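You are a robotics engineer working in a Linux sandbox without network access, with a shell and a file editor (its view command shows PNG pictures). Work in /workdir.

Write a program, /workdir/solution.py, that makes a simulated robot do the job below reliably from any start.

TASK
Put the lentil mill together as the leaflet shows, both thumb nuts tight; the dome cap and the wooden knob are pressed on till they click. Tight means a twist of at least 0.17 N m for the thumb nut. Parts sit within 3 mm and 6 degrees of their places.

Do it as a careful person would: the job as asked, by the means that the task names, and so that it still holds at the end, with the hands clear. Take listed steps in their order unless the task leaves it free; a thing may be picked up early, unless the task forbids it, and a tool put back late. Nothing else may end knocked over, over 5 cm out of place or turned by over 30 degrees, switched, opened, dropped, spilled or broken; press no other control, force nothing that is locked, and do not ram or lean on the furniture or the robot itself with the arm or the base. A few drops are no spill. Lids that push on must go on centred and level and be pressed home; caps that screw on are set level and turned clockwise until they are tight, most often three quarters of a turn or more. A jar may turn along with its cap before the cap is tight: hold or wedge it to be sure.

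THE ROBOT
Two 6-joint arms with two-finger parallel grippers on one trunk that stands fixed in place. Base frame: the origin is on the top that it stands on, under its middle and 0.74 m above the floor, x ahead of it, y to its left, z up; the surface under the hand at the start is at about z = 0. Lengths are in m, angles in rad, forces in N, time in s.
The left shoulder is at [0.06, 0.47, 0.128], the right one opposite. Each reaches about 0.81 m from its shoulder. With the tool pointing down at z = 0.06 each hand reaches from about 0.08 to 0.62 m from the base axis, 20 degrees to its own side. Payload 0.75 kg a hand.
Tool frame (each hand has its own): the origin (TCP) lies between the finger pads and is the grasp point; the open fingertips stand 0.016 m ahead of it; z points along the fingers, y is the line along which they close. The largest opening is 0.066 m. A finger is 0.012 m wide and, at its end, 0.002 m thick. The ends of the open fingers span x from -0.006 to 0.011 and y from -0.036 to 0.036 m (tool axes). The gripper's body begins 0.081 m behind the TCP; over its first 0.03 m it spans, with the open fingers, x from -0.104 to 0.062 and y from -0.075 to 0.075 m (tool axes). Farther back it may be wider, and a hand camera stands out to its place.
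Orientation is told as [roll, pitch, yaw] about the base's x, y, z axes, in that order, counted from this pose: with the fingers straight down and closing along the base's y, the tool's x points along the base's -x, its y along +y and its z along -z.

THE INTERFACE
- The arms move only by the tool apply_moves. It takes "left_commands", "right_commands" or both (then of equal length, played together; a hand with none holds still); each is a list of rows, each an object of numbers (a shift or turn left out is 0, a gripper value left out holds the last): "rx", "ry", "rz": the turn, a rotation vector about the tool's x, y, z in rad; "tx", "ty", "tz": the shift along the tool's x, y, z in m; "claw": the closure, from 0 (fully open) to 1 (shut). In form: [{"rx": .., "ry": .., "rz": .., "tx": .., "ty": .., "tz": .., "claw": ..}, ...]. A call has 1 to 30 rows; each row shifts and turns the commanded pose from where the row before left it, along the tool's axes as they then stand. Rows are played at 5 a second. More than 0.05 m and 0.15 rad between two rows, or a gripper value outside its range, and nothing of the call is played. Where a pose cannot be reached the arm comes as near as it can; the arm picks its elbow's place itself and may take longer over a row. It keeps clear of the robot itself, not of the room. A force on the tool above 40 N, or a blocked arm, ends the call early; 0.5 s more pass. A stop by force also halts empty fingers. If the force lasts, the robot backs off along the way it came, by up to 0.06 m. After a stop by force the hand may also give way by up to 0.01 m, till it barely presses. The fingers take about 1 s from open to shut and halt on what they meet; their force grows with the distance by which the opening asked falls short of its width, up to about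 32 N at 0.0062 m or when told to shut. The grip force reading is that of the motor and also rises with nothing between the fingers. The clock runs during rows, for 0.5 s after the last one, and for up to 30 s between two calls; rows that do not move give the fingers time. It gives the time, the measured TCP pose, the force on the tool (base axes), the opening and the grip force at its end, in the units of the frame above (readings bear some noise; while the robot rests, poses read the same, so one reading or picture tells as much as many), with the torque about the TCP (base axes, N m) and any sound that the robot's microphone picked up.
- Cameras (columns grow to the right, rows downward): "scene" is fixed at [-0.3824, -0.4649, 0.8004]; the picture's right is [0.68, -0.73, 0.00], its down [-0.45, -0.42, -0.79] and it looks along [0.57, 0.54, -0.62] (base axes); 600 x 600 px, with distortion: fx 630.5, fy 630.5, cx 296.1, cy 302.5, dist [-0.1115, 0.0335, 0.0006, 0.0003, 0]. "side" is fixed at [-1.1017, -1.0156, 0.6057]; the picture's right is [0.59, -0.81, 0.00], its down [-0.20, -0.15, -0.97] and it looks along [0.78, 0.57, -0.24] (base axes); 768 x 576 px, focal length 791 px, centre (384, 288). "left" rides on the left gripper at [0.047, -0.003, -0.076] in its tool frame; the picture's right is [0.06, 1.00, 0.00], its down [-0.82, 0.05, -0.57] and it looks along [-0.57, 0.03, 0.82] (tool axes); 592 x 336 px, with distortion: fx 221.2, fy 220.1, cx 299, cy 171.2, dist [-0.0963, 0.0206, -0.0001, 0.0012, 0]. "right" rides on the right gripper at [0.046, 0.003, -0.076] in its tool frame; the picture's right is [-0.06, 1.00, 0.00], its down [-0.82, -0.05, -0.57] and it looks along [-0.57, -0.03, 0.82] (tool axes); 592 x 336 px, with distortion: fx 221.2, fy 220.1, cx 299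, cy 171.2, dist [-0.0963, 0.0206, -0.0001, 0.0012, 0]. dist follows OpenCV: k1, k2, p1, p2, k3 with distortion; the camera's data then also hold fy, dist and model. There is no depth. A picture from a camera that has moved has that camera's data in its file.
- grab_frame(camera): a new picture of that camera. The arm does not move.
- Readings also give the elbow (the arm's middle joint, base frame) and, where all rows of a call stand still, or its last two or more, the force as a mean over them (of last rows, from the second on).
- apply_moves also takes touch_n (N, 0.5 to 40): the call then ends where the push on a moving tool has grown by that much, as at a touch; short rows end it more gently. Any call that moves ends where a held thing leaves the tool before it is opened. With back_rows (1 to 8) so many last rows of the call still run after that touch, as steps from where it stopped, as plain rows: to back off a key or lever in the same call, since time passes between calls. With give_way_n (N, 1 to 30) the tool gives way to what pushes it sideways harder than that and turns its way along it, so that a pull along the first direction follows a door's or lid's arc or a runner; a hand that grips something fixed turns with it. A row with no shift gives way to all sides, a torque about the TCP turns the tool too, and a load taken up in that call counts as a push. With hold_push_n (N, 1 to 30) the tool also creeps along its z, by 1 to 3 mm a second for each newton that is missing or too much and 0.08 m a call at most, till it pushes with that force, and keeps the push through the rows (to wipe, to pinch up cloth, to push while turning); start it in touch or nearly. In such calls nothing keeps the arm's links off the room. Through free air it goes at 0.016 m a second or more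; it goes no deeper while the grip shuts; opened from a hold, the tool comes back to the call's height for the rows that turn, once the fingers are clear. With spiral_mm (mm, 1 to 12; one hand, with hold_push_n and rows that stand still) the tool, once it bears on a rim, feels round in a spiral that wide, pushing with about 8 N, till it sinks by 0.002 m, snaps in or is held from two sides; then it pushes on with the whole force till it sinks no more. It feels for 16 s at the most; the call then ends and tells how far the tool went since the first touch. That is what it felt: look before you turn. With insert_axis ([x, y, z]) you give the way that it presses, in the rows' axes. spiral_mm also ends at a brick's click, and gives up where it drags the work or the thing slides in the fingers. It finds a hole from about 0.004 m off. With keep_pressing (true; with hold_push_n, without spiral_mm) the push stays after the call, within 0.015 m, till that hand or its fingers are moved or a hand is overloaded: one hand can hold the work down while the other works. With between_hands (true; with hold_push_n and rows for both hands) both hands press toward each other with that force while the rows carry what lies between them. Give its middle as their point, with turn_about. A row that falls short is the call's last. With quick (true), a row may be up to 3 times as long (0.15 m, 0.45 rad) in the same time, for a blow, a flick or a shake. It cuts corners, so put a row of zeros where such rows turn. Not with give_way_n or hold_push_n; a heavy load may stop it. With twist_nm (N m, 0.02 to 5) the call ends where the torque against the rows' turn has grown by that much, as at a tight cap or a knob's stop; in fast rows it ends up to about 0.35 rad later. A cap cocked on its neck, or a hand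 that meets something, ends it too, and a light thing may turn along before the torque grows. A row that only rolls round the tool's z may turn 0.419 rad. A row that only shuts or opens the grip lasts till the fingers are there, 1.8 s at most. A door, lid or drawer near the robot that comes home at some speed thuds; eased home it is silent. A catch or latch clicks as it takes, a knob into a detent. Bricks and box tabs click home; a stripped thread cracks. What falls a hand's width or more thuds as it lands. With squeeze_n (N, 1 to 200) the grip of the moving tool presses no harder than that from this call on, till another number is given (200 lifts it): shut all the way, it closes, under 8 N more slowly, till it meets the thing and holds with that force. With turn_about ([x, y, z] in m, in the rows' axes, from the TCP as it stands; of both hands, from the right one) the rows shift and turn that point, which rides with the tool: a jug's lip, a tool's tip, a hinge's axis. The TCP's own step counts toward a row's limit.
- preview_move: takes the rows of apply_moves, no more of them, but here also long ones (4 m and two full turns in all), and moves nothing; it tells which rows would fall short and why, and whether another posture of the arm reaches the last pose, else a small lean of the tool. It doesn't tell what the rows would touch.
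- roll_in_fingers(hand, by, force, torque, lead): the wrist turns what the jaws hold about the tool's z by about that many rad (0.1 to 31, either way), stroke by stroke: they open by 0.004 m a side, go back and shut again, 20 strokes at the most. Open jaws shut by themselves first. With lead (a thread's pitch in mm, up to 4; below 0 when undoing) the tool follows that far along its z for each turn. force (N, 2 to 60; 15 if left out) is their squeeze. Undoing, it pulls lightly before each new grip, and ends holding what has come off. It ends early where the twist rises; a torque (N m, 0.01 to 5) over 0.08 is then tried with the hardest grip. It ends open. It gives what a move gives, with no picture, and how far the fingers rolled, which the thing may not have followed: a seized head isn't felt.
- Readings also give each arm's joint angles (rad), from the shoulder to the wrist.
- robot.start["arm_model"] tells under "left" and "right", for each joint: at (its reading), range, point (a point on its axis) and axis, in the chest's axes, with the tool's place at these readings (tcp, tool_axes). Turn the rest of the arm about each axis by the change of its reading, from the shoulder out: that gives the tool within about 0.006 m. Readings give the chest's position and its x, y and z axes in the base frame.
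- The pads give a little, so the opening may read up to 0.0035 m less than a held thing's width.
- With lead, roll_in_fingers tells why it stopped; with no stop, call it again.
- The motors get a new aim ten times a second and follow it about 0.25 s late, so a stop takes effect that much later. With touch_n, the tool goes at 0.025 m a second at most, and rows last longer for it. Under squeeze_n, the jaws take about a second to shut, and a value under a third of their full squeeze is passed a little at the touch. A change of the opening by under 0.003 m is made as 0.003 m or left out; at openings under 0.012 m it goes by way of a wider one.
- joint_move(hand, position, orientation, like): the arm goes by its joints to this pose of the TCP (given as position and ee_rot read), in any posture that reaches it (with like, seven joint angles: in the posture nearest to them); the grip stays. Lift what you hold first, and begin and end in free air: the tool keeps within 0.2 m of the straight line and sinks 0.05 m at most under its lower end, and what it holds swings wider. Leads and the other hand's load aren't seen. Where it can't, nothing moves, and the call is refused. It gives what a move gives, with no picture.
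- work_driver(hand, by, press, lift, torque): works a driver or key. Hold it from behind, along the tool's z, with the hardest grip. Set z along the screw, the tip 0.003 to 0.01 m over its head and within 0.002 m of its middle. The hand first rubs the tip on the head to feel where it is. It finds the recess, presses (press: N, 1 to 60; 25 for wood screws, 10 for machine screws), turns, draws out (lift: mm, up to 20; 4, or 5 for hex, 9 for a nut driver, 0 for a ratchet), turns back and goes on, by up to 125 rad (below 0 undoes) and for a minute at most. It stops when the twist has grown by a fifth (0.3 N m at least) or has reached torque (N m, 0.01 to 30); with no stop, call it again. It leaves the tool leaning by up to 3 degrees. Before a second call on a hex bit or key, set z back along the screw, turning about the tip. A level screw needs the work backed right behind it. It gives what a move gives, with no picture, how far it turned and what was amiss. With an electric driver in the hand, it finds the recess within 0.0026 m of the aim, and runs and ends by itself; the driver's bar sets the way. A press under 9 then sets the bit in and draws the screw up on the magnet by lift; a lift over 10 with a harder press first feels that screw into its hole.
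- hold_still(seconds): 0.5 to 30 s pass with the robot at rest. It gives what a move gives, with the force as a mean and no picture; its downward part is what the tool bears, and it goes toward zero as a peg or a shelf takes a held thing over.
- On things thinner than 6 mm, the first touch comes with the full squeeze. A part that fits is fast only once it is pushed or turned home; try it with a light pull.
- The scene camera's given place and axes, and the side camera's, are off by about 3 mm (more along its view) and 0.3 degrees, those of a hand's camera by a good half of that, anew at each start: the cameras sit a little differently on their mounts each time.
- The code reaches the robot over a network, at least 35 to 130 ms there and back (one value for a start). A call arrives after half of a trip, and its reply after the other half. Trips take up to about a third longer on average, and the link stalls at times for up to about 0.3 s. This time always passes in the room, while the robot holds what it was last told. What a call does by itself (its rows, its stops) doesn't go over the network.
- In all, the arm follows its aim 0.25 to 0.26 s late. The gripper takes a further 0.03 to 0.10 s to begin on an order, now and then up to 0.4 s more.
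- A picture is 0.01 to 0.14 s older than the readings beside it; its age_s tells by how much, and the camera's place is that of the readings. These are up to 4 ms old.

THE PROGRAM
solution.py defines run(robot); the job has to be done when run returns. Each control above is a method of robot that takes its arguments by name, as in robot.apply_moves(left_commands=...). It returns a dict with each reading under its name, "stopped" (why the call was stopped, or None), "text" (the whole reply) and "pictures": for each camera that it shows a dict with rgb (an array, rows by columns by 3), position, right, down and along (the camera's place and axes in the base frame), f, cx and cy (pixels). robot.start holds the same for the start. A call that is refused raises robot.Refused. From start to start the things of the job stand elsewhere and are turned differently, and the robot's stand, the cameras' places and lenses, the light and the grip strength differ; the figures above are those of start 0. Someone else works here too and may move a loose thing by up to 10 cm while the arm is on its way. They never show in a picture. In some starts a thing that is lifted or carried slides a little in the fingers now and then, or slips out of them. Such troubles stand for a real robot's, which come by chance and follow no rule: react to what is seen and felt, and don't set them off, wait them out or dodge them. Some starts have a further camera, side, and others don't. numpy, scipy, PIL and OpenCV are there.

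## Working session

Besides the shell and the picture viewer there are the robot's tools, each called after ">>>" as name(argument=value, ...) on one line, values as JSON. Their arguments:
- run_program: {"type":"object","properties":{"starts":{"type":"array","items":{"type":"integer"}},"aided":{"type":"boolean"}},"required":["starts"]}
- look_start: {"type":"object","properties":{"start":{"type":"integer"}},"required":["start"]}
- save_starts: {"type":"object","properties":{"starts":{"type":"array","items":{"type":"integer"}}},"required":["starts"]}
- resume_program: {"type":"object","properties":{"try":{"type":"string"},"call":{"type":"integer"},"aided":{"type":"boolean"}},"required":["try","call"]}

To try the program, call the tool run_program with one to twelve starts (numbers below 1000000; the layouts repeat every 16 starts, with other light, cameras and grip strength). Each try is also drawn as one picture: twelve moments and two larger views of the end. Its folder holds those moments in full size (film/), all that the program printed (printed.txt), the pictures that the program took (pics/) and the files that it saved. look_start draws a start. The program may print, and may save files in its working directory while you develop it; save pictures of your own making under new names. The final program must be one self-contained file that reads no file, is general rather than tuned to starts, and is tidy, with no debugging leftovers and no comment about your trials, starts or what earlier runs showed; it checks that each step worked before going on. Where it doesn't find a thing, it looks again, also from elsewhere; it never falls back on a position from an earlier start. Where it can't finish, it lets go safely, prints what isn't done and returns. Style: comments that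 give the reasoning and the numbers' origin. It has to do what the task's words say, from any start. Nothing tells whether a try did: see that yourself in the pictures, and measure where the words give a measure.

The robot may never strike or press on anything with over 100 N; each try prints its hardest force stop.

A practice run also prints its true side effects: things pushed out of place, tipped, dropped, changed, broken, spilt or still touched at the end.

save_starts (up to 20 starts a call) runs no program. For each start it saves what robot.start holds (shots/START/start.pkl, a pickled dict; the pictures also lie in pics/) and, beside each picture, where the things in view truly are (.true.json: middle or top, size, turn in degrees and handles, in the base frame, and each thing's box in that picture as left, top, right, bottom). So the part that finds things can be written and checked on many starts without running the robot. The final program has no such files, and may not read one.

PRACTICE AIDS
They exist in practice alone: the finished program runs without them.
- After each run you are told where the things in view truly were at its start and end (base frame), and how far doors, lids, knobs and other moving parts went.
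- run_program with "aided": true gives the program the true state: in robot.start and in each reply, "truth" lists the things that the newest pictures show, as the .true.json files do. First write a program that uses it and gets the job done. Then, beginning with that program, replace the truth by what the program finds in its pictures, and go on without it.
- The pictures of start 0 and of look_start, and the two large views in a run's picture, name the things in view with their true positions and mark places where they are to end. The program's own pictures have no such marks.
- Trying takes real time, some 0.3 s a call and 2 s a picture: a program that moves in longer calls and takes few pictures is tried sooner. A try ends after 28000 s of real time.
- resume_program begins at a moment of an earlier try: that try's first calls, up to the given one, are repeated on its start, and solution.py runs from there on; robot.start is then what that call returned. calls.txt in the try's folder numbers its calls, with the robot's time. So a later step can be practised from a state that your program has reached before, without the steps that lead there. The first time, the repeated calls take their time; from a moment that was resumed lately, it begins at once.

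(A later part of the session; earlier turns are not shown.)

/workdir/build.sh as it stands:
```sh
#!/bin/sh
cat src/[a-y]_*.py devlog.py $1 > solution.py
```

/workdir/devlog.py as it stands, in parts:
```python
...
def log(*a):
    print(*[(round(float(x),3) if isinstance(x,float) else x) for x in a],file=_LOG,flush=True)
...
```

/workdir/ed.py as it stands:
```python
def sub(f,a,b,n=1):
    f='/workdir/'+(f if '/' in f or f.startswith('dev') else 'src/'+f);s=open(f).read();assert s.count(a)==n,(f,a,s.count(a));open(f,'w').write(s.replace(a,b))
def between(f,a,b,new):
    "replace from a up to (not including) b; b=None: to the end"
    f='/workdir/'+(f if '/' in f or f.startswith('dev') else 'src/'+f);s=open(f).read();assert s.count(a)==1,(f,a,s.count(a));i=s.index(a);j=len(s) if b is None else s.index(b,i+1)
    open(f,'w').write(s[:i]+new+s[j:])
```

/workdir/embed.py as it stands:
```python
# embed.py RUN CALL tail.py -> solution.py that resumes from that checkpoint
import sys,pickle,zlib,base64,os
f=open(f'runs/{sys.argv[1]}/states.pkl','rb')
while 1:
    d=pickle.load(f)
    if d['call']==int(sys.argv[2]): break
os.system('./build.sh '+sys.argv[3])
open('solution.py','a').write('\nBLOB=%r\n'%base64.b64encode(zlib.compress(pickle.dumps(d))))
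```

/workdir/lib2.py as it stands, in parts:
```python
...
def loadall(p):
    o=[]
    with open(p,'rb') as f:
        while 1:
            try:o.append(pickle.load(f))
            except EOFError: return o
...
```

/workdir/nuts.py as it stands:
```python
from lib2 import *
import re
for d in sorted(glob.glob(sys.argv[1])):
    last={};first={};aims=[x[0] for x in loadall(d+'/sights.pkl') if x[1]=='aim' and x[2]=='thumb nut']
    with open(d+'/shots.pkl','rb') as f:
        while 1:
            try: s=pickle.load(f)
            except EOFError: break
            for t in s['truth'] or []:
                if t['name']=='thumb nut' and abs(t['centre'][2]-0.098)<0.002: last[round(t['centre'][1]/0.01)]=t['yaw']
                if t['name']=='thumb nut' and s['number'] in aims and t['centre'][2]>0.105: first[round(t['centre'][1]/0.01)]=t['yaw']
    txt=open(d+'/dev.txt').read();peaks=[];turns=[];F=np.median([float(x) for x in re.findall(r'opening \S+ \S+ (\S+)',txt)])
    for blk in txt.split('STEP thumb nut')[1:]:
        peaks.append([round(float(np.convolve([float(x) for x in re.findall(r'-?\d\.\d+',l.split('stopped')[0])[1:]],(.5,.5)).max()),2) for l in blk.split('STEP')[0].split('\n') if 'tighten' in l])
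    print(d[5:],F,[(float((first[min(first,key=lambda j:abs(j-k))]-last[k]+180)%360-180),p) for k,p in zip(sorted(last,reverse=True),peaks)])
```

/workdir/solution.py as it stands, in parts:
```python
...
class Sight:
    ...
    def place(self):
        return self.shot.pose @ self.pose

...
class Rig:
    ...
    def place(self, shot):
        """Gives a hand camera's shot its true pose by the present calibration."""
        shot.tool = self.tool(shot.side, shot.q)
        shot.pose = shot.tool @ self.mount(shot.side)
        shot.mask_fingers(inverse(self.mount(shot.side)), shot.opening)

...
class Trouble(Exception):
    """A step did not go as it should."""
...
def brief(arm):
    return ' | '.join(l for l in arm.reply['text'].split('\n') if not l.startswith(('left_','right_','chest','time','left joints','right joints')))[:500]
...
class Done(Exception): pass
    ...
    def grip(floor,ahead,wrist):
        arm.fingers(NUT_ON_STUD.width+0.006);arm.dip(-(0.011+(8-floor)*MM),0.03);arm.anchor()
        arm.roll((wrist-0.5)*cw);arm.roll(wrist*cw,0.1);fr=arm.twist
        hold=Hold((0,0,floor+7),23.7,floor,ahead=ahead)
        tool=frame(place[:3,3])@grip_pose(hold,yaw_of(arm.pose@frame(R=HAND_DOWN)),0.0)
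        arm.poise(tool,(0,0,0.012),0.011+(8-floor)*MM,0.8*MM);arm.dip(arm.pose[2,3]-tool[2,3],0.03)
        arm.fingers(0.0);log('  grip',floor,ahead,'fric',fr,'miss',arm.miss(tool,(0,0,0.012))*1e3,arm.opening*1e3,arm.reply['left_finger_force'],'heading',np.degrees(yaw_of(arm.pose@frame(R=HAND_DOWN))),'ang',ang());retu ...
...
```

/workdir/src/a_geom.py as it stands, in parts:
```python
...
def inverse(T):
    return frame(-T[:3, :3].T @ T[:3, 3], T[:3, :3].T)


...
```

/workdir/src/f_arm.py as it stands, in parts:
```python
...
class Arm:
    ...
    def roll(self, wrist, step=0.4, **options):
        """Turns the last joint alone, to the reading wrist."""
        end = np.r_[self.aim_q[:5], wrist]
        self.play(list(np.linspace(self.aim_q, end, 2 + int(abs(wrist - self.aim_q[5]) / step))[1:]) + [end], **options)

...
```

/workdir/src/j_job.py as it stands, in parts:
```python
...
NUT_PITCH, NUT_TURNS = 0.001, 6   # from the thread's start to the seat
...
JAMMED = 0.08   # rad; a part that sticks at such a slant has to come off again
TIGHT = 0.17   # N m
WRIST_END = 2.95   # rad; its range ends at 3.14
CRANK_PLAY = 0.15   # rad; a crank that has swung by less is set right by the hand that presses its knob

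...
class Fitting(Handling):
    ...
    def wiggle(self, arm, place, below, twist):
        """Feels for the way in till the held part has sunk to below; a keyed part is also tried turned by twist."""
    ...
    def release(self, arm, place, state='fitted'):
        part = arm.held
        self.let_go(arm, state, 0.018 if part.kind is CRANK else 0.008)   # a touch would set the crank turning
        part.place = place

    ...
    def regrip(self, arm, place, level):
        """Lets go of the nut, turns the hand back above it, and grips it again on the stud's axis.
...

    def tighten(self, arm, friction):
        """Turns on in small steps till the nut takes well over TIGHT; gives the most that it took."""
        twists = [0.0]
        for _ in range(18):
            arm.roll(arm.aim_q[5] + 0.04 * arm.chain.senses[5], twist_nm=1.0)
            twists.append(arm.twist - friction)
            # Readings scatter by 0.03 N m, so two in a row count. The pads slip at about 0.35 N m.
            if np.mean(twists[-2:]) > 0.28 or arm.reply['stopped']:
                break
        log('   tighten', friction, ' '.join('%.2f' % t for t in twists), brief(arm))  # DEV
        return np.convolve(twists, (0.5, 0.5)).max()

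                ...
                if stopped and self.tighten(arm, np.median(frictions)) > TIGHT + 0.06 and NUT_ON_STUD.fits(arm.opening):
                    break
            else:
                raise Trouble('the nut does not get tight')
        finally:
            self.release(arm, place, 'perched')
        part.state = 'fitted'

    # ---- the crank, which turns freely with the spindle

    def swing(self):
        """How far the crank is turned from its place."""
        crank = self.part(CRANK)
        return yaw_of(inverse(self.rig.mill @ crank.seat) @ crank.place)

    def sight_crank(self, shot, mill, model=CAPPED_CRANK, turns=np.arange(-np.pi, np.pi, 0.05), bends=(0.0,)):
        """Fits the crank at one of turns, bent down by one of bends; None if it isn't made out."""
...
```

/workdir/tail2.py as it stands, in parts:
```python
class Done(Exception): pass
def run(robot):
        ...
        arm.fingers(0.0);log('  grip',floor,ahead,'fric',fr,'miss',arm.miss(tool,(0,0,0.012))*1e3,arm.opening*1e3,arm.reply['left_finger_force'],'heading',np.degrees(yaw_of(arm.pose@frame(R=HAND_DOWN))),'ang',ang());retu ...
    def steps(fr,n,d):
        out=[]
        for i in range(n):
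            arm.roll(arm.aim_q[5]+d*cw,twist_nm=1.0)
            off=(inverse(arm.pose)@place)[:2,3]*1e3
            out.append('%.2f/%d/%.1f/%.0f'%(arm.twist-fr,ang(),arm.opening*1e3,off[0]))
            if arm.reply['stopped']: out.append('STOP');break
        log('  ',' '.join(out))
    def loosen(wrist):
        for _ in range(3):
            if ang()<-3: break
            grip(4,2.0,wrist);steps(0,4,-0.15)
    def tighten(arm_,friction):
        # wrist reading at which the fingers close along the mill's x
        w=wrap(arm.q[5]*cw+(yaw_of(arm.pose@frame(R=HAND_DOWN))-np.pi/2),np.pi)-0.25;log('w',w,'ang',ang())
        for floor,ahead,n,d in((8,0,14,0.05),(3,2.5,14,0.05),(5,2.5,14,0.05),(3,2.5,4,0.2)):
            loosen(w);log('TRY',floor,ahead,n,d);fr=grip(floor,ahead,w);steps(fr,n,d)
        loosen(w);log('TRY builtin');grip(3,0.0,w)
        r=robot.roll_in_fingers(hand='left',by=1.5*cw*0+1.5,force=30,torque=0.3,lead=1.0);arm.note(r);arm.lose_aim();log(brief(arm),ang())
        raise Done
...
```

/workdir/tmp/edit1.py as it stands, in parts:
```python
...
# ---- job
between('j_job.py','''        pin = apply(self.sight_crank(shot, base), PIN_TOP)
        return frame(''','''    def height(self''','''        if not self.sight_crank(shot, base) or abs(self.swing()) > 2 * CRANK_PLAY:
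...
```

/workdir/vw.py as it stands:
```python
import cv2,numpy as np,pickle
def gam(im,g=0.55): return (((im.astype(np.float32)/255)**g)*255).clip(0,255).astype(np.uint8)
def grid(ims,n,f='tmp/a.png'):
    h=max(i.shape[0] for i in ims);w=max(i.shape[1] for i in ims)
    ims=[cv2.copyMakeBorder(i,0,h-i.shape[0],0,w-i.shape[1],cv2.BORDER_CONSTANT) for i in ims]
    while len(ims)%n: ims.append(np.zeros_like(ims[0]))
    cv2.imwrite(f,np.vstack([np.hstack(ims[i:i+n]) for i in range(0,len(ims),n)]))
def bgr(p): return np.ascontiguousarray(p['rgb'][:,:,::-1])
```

>>> resume_program(try="023_start53", call=288, aided=true)

```text
start 53: the program ran to its end; ended at 926 s after 323 calls; force stops 0; side effects: hopper is still touched; picture: runs/025_start53/film.png
truly, at the start (base frame, m): flour drawer middle [0.187, 0.189, 0.019], turned -106.0 degrees; spindle middle [0.404, -0.115, 0.059], turned -63.0 degrees; cone burr middle [0.438, 0.117, 0.01], turned 85.0 degrees; ring burr middle [0.097, 0.025, 0.01], turned -84.0 degrees; hopper middle [0.339, 0.375, 0.018], turned -124.0 degrees; spacer collar middle [0.249, -0.02, 0.005], turned 177.0 degrees; mill crank middle [0.293, -0.204, 0.013], turned 92.0 degrees; thumb nut middle [0.288, 0.225, 0.008], turned 163.0 degrees; thumb nut middle [0.195, -0.012, 0.008], turned -151.0 degrees; dome cap middle [0.527, -0.212, 0.007], turned 142.0 degrees; wooden knob middle [0.357, -0.213, 0.015], turned -6.0 degrees; spindle block middle [0.404, -0.115, 0.009], turned -63.0 degrees; mill leaflet middle [0.62, 0.122, 0.133], turned -89.0 degrees; red tape gun middle [0.364, -0.365, 0.029], turned 0.0 degrees
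truly, at the end (base frame, m): flour drawer middle [0.326, 0.069, 0.027], turned -90.0 degrees; spindle middle [0.345, 0.07, 0.098], turned -89.0 degrees; ring burr middle [0.346, 0.07, 0.076], turned 90.0 degrees; hopper middle [0.345, 0.069, 0.104], turned -90.0 degrees; spacer collar middle [0.249, -0.02, 0.005], turned 177.0 degrees; mill crank middle [0.293, -0.204, 0.013], turned 92.0 degrees; thumb nut middle [0.288, 0.225, 0.008], turned 163.0 degrees; thumb nut middle [0.345, 0.14, 0.098], turned 80.0 degrees; dome cap middle [0.527, -0.212, 0.007], turned 142.0 degrees; wooden knob middle [0.357, -0.213, 0.015], turned -6.0 degrees; wheat box middle [0.382, -0.491, 0.02], turned -92.0 degrees; red tape gun middle [0.364, -0.365, 0.029], turned 0.0 degrees; mung bean box middle [0.308, -0.491, 0.02], turned -88.0 degrees; mill leaflet middle [0.62, 0.122, 0.133], turned -89.0 degrees; cress seed box middle [0.456, -0.491, 0.02], turned -94.0 degrees; spindle block middle [0.404, -0.114, 0.009], turned -63.0 degrees
```

```bash
cd /workdir && grep -vE "settle|regrip|rolled|#" runs/025_start53/dev.txt | cut -c1-330
```

```text
   over [-0.2 -0.1 14.  -3.3 -3.  -3.6]
   dipped [-0.7 -0.3  8.2  4.6  7.3 -3.6] [-1.7  0.8  7.3] 
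y0 103.0
   !! stopped in row 3 (left hand): the torque grew by the amount asked; the commanded pose is now the measured one
w 0.46 ang 13
  grip 4 2.0 fric 0.1 miss [0.7 0.6 0.6] 22.2 23.0 heading -75.433 ang 13
   -0.17/8/22.1/2 -0.15/-1/22.1/2 -0.13/-9/22.1/2 -0.11/-18/22.1/2
TRY 8 0 14 0.05
  grip 8 0 fric 0.1 miss [ 0.9 -1.   0.4] 22.1 23.2 heading -75.168 ang -18
   0.01/-16/22.1/-1 0.03/-13/22.1/-1 0.05/-10/22.1/-1 0.01/-7/22.1/-1 0.08/-4/22.1/-1 0.07/-1/22.1/-1 0.09/1/22.1/-1 0.04/4/22.1/-1 0.11/7/22.1/-1 0.13/9/22.1/-1 0.17/12/22.1/-1 0.19/14/22.1/-1 0.19/16/22.1/-1 0.20/18/22.1/-1
  grip 4 2.0 fric 0.11 miss [0.9 0.1 0.5] 22.1 23.6 heading -74.917 ang 18
   -0.17/10/22.1/2 -0.15/1/22.1/2 -0.15/-7/22.1/2 -0.12/-16/22.1/2
TRY 3 2.5 14 0.05
  grip 3 2.5 fric 0.11 miss [ 0.9 -0.3 -0.2] 22.2 22.5 heading -75.314 ang -17
   0.03/-15/22.2/2 0.02/-12/22.2/2 0.04/-9/22.2/2 0.05/-6/22.2/2 0.06/-4/22.2/2 0.09/-1/22.1/2 0.10/1/22.1/2 0.10/4/22.1/3 0.11/6/22.1/3 0.11/9/22.1/3 0.16/11/22.1/3 0.14/13/22.1/3 0.19/16/22.2/3 0.18/18/22.2/4
  grip 4 2.0 fric 0.07 miss [ 0.5  1.2 -0.4] 22.1 23.3 heading -75.54 ang 18
   -0.23/10/22.1/3 -0.19/2/22.1/3 -0.12/-7/22.1/3 -0.13/-16/22.1/3
TRY 5 2.5 14 0.05
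  grip 5 2.5 fric 0.09 miss [ 1. -0.  1.] 22.2 22.9 heading -75.319 ang -17
   0.00/-14/22.2/2 -0.01/-11/22.2/2 0.06/-8/22.2/2 0.06/-6/22.2/2 0.07/-3/22.2/3 0.10/0/22.2/3 0.10/2/22.2/3 0.11/5/22.1/3 0.13/7/22.1/3 0.13/9/22.1/3 0.15/12/22.1/3 0.13/14/22.1/3 0.16/16/22.2/4 0.24/18/22.2/4
  grip 4 2.0 fric 0.06 miss [1.  0.2 0.6] 22.1 23.3 heading -75.312 ang 18
   -0.23/10/22.1/2 -0.16/2/22.1/2 -0.14/-7/22.1/2 -0.15/-16/22.1/2
TRY 3 2.5 4 0.2
  grip 3 2.5 fric 0.12 miss [ 0.9  0.  -0.2] 22.2 23.1 heading -75.021 ang -18
   -0.01/-7/22.1/2 0.06/4/22.1/3 0.13/14/22.1/3 0.21/22/22.3/4
  grip 4 2.0 fric 0.1 miss [0.8 0.3 1.3] 22.3 22.8 heading -75.717 ang 22
   -0.23/14/22.3/2 -0.18/6/22.3/2 -0.14/-3/22.3/2 -0.10/-12/22.3/1
TRY builtin
  grip 3 0.0 fric 0.1 miss [0.6 1.3 0.6] 22.5 23.1 heading -75.418 ang -12
```

```bash
cd /workdir && export PYTHONPATH=/workdir:$PYTHONPATH OPENBLAS_NUM_THREADS=1 && tail -2 runs/025_start53/dev.txt | cut -c1-700; python3 - <<'EOF'
from lib2 import *
d=loadall('runs/025_start53/shots.pkl')[-1]
for t in d['truth'][:20]:
    if t['name'] in('thumb nut','hopper'): print(t)
EOF
grep -hE "tighten|twist|ang" runs/016_start2/dev.txt | head -30 | cut -c1-260
```

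```text
  grip 3 0.0 fric 0.1 miss [0.6 1.3 0.6] 22.5 23.1 heading -75.418 ang -12
fingers rolled: 0.977 | strokes: 2 | stopped: the twist at the wrist rose to the torque asked for 23
{'name': 'hopper', 'centre': [0.345, 0.069, 0.104], 'size': [0.162, 0.071, 0.036], 'yaw': -90.0, 'tilt': 0, 'foot_top_z': [0.086, 0.122]}
{'name': 'thumb nut', 'centre': [0.288, 0.225, 0.008], 'size': [0.023, 0.024, 0.015], 'yaw': 163.0, 'tilt': 0, 'foot_top_z': [0.0, 0.015]}
{'name': 'thumb nut', 'centre': [0.345, 0.14, 0.108], 'size': [0.023, 0.024, 0.015], 'yaw': 103.0, 'tilt': 2, 'foot_top_z': [0.1, 0.116]}
    arm.roll(WRIST_END * clockwise, twist_nm=0.08)
```

```bash
cd /workdir && export PYTHONPATH=/workdir:$PYTHONPATH OPENBLAS_NUM_THREADS=1 && python3 - <<'EOF'
s=open('tail2.py').read()
a=s.index("    def steps(");b=s.index("    def loosen")
s=s[:a]+'''    def steps(fr,n,d):
        out=[];tw=[0]
        for i in range(n):
            arm.roll(arm.aim_q[5]+d*cw,twist_nm=1.0);tw.append(arm.twist-fr)
            out.append('%.2f'%tw[-1])
            if arm.reply['stopped']: out.append('STOP');break
            if d>0 and max(tw)>0.15 and tw[-1]<max(tw)-0.13: break
        log('  ',' '.join(out),'ANG',ang(),'x',(inverse(arm.pose)@place)[0,3]*1e3)
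'''+s[b:]
s=s.replace("if ang()<-3: break","if ang()<12: break").replace("steps(0,4,-0.15)","steps(0,1,-0.35)")
s=s.replace("in((8,0,14,0.05),(3,2.5,14,0.05),(5,2.5,14,0.05),(3,2.5,4,0.2)):","in((8,0,16,0.06),(3,2.5,16,0.06),(3,1,16,0.06),(3,4,16,0.06),(3,2.5,6,0.2))*2:")
s=s.replace("torque=0.3,","torque=0.4,")
open('tail2.py','w').write(s)
EOF
python3 embed.py 023_start53 288 tail2.py
```

```text
(no output)
```

>>> resume_program(try="023_start53", call=288, aided=true)

```text
start 53: the program ran to its end; ended at 1377 s after 637 calls; force stops 0; side effects: hopper is still touched; picture: runs/026_start53/film.png
truly, at the start (base frame, m): flour drawer middle [0.187, 0.189, 0.019], turned -106.0 degrees; spindle middle [0.404, -0.115, 0.059], turned -63.0 degrees; cone burr middle [0.438, 0.117, 0.01], turned 85.0 degrees; ring burr middle [0.097, 0.025, 0.01], turned -84.0 degrees; hopper middle [0.339, 0.375, 0.018], turned -124.0 degrees; spacer collar middle [0.249, -0.02, 0.005], turned 177.0 degrees; mill crank middle [0.293, -0.204, 0.013], turned 92.0 degrees; thumb nut middle [0.288, 0.225, 0.008], turned 163.0 degrees; thumb nut middle [0.195, -0.012, 0.008], turned -151.0 degrees; dome cap middle [0.527, -0.212, 0.007], turned 142.0 degrees; wooden knob middle [0.357, -0.213, 0.015], turned -6.0 degrees; spindle block middle [0.404, -0.115, 0.009], turned -63.0 degrees; mill leaflet middle [0.62, 0.122, 0.133], turned -89.0 degrees; red tape gun middle [0.364, -0.365, 0.029], turned 0.0 degrees
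truly, at the end (base frame, m): flour drawer middle [0.326, 0.069, 0.027], turned -90.0 degrees; spindle middle [0.345, 0.07, 0.098], turned -89.0 degrees; ring burr middle [0.346, 0.07, 0.076], turned 90.0 degrees; hopper middle [0.345, 0.069, 0.104], turned -90.0 degrees; spacer collar middle [0.249, -0.02, 0.005], turned 177.0 degrees; mill crank middle [0.293, -0.204, 0.013], turned 92.0 degrees; thumb nut middle [0.288, 0.225, 0.008], turned 163.0 degrees; thumb nut middle [0.345, 0.14, 0.098], turned 56.0 degrees; dome cap middle [0.527, -0.212, 0.007], turned 142.0 degrees; wooden knob middle [0.357, -0.213, 0.015], turned -6.0 degrees; wheat box middle [0.382, -0.491, 0.02], turned -92.0 degrees; red tape gun middle [0.364, -0.365, 0.029], turned 0.0 degrees; mung bean box middle [0.308, -0.491, 0.02], turned -88.0 degrees; mill leaflet middle [0.62, 0.122, 0.133], turned -89.0 degrees; cress seed box middle [0.456, -0.491, 0.02], turned -94.0 degrees; spindle block middle [0.404, -0.114, 0.009], turned -63.0 degrees
```

```bash
cd /workdir && d=$(ls -d runs/*_start53 | tail -1); grep -vE "settle|regrip|   rolled|#|grip 4" $d/dev.txt | cut -c1-200
```

```text
   SLID 0.59
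   over [-0.   0.7 14.8 -6.5 -4.6  3.8]
   dipped [-0.8 -0.2  7.8  4.1  4.9  1.7] [-4.2  4.9  2.6] 
y0 103.0
   !! stopped in row 3 (left hand): the torque grew by the amount asked; the commanded pose is now the measured one
w 0.461 ang 13
   -0.12 ANG -4 x 2.907
TRY 8 0 16 0.06
  grip 8 0 fric 0.09 miss [ 0.6  1.7 -0.5] 22.9 23.1 heading -75.331 ang -4
   0.07 0.11 0.10 0.12 0.12 0.06 0.01 0.16 0.17 0.18 0.19 0.25 0.26 0.28 0.25 0.21 ANG 23 x 2.904
   -0.15 ANG 23 x 0.266
   -0.22 ANG 4 x 1.47
TRY 3 2.5 16 0.06
  grip 3 2.5 fric 0.07 miss [0.9 0.1 0.4] 22.9 23.2 heading -75.31 ang 4
   0.16 0.17 0.21 0.24 0.19 0.16 0.13 0.07 ANG 16 x 2.659
   -0.16 ANG -3 x 2.405
TRY 3 1 16 0.06
  grip 3 1 fric 0.15 miss [0.5 0.8 0. ] 22.9 22.8 heading -75.644 ang -3
   0.03 0.07 0.06 0.06 0.02 0.00 0.01 0.08 0.11 0.11 0.16 0.18 0.17 0.19 0.19 0.13 ANG 22 x 3.365
   -0.18 ANG 3 x 0.217
TRY 3 4 16 0.06
  grip 3 4 fric 0.08 miss [0.4 1.2 0.4] 22.9 22.7 heading -75.489 ang 3
   0.10 0.15 0.17 0.19 0.14 0.16 0.08 0.13 0.06 0.23 0.11 0.29 0.27 0.26 0.07 ANG 18 x 9.259
   -0.19 ANG -1 x 1.55
TRY 3 2.5 6 0.2
  grip 3 2.5 fric 0.06 miss [0.8 0.4 1.6] 22.9 22.8 heading -75.705 ang -1
   0.14 0.13 0.29 0.35 0.42 0.24 ANG 38 x 2.096
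   -0.40 ANG 38 x 1.864
   -0.41 ANG 38 x 1.378
   -0.40 ANG 37 x 1.525
TRY 8 0 16 0.06
  grip 8 0 fric 0.14 miss [ 0.5  1.1 -0.6] 22.9 23.0 heading -75.221 ang 37
   0.14 0.09 0.05 0.03 0.03 0.14 0.27 0.22 0.20 0.14 0.16 0.09 ANG 38 x 0.939
   -0.38 ANG 38 x 2.583
   -0.40 ANG 37 x 2.937
   -0.38 ANG 37 x 2.501
TRY 3 2.5 16 0.06
  grip 3 2.5 fric 0.08 miss [ 0.7  0.3 -0.2] 22.9 22.7 heading -75.705 ang 37
   0.14 0.16 0.10 0.08 0.07 0.17 0.30 0.30 0.22 0.20 0.20 0.14 ANG 38 x 4.315
   -0.38 ANG 37 x 1.832
   -0.40 ANG 37 x 1.066
   -0.33 ANG 37 x 2.583
TRY 3 1 16 0.06
  grip 3 1 fric 0.07 miss [ 0.6  0.5 -0.1] 22.9 23.3 heading -75.3 ang 37
   0.23 0.12 0.11 0.08 ANG 37 x 1.716
   -0.32 ANG 37 x 2.638
   -0.32 ANG 36 x 2.078
   -0.32 ANG 36 x 1.188
TRY 3 4 16 0.06
  grip 3 4 fric 0.11 miss [0.3 1.7 1. ] 22.9 22.7 heading -75.717 ang 36
   0.12 0.08 0.01 0.03 0.09 0.15 0.31 0.27 0.24 0.08 ANG 36 x 9.781
   -0.29 ANG 36 x 2.245
   -0.32 ANG 36 x 1.468
   -0.34 ANG 36 x 1.342
TRY 3 2.5 6 0.2
  grip 3 2.5 fric 0.09 miss [0.8 0.3 1.2] 22.9 22.8 heading -75.082 ang 36
   0.07 0.26 0.25 0.17 0.23 0.34 ANG 47 x 5.259
   -0.28 ANG 47 x 1.351
   -0.28 ANG 47 x 1.173
   -0.37 ANG 47 x 1.324
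TRY builtin
  grip 3 0.0 fric 0.12 miss [0.8 0.6 0.3] 22.3 23.0 heading -75.595 ang 47
fingers rolled: 1.501 | strokes: 2 47
```

```bash
cd /workdir && export PYTHONPATH=/workdir:$PYTHONPATH OPENBLAS_NUM_THREADS=1 && python3 - <<'EOF'
from ed import *
between('j_job.py','''    def tighten(self''','''    # ---- the crank, which''','''    def run_down(self, arm, free):
        """One stroke of the wrist: quick for the free rad that are sure to be left, then slow. Tells if it was stopped."""
        clockwise = arm.chain.senses[5]
        for end, step in ((min(WRIST_END, arm.q[5] * clockwise + free), 0.4), (WRIST_END, 0.12)):
            if end > arm.q[5] * clockwise + 0.05:
                arm.roll(end * clockwise, step, twist_nm=0.08)
                if arm.reply['stopped']:
                    return True
        return False

    def tighten(self, arm, friction):
        """Turns on in short, brisk steps, in which the pads slip least; gives the most twist that the nut took."""
        twists = [0.0]
        # A step adds 0.13 N m at most. Readings scatter by 0.04 N m, so two in a row count.
        while len(twists) < 7 and np.mean(twists[-2:]) < WELL_TIGHT and twists[-1] < WELL_TIGHT + 0.08:
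            arm.roll(arm.aim_q[5] + 0.2 * arm.chain.senses[5], twist_nm=1.0)
            twists.append(arm.twist - friction)
            if arm.reply['stopped']:
                break
        log('   tighten', friction, ' '.join('%.2f' % t for t in twists), brief(arm))  # DEV
        return max(np.convolve(twists, (0.5, 0.5)).max(), max(twists) - 0.08)

    def screw_on(self, arm, place):
        """Turns the nut down in strokes of the wrist, and tightens it."""
        if not self.wiggle(arm, place, 0.009, 0.0):
            raise Trouble('the nut does not go onto its stud')
        part, frictions, twists, seated = arm.held, [], [], False
        left = NUT_TURNS
        if part.on_stud:
            left = np.clip((part.place[2, 3] - place[2, 3] - 0.0015) / NUT_PITCH, 0, NUT_TURNS)
        part.on_stud = True
        try:
            for stroke in range(18):
                if stroke or left < NUT_TURNS or abs(arm.grip[0, 3]) > 0.002:
                    frictions.append(self.regrip(arm, place, max(0.0, left) * NUT_PITCH))
                start = arm.q[5]
                if seated:
                    twists.append(self.tighten(arm, np.median(frictions)))
                    # A weak grip slips short of WELL_TIGHT: then three strokes that each pass TIGHT will do.
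                    if twists[-1] >= WELL_TIGHT or np.sum(np.array(twists) > TIGHT + 0.02) == 3:
                        break
                    seated = twists[-1] > 0.12
                else:
                    seated = self.run_down(arm, (left - 0.3) * 2 * np.pi)
                left -= abs(arm.q[5] - start) / (2 * np.pi)
                log('   rolled', left, arm.twist, arm.force, arm.opening * 1e3, seated)  # DEV
            else:
                raise Trouble('the nut does not get tight')
        finally:
            self.release(arm, place, 'perched')
        part.state = 'fitted'

''')
sub('j_job.py','''TIGHT = 0.17   # N m
''','''TIGHT = 0.17   # N m
WELL_TIGHT = 0.28   # the twist aimed at: the wrist's friction, which is taken off the reading, varies by 0.05 N m
''')
s=open('nuts.py').read()
open('nuts.py','w').write(s)
EOF
./build.sh e0.py; python3 -c "
import ast;ast.parse(open('solution.py').read())"; python3 -m pyflakes solution.py 2>/dev/null | head
```

```text
(no output)
```

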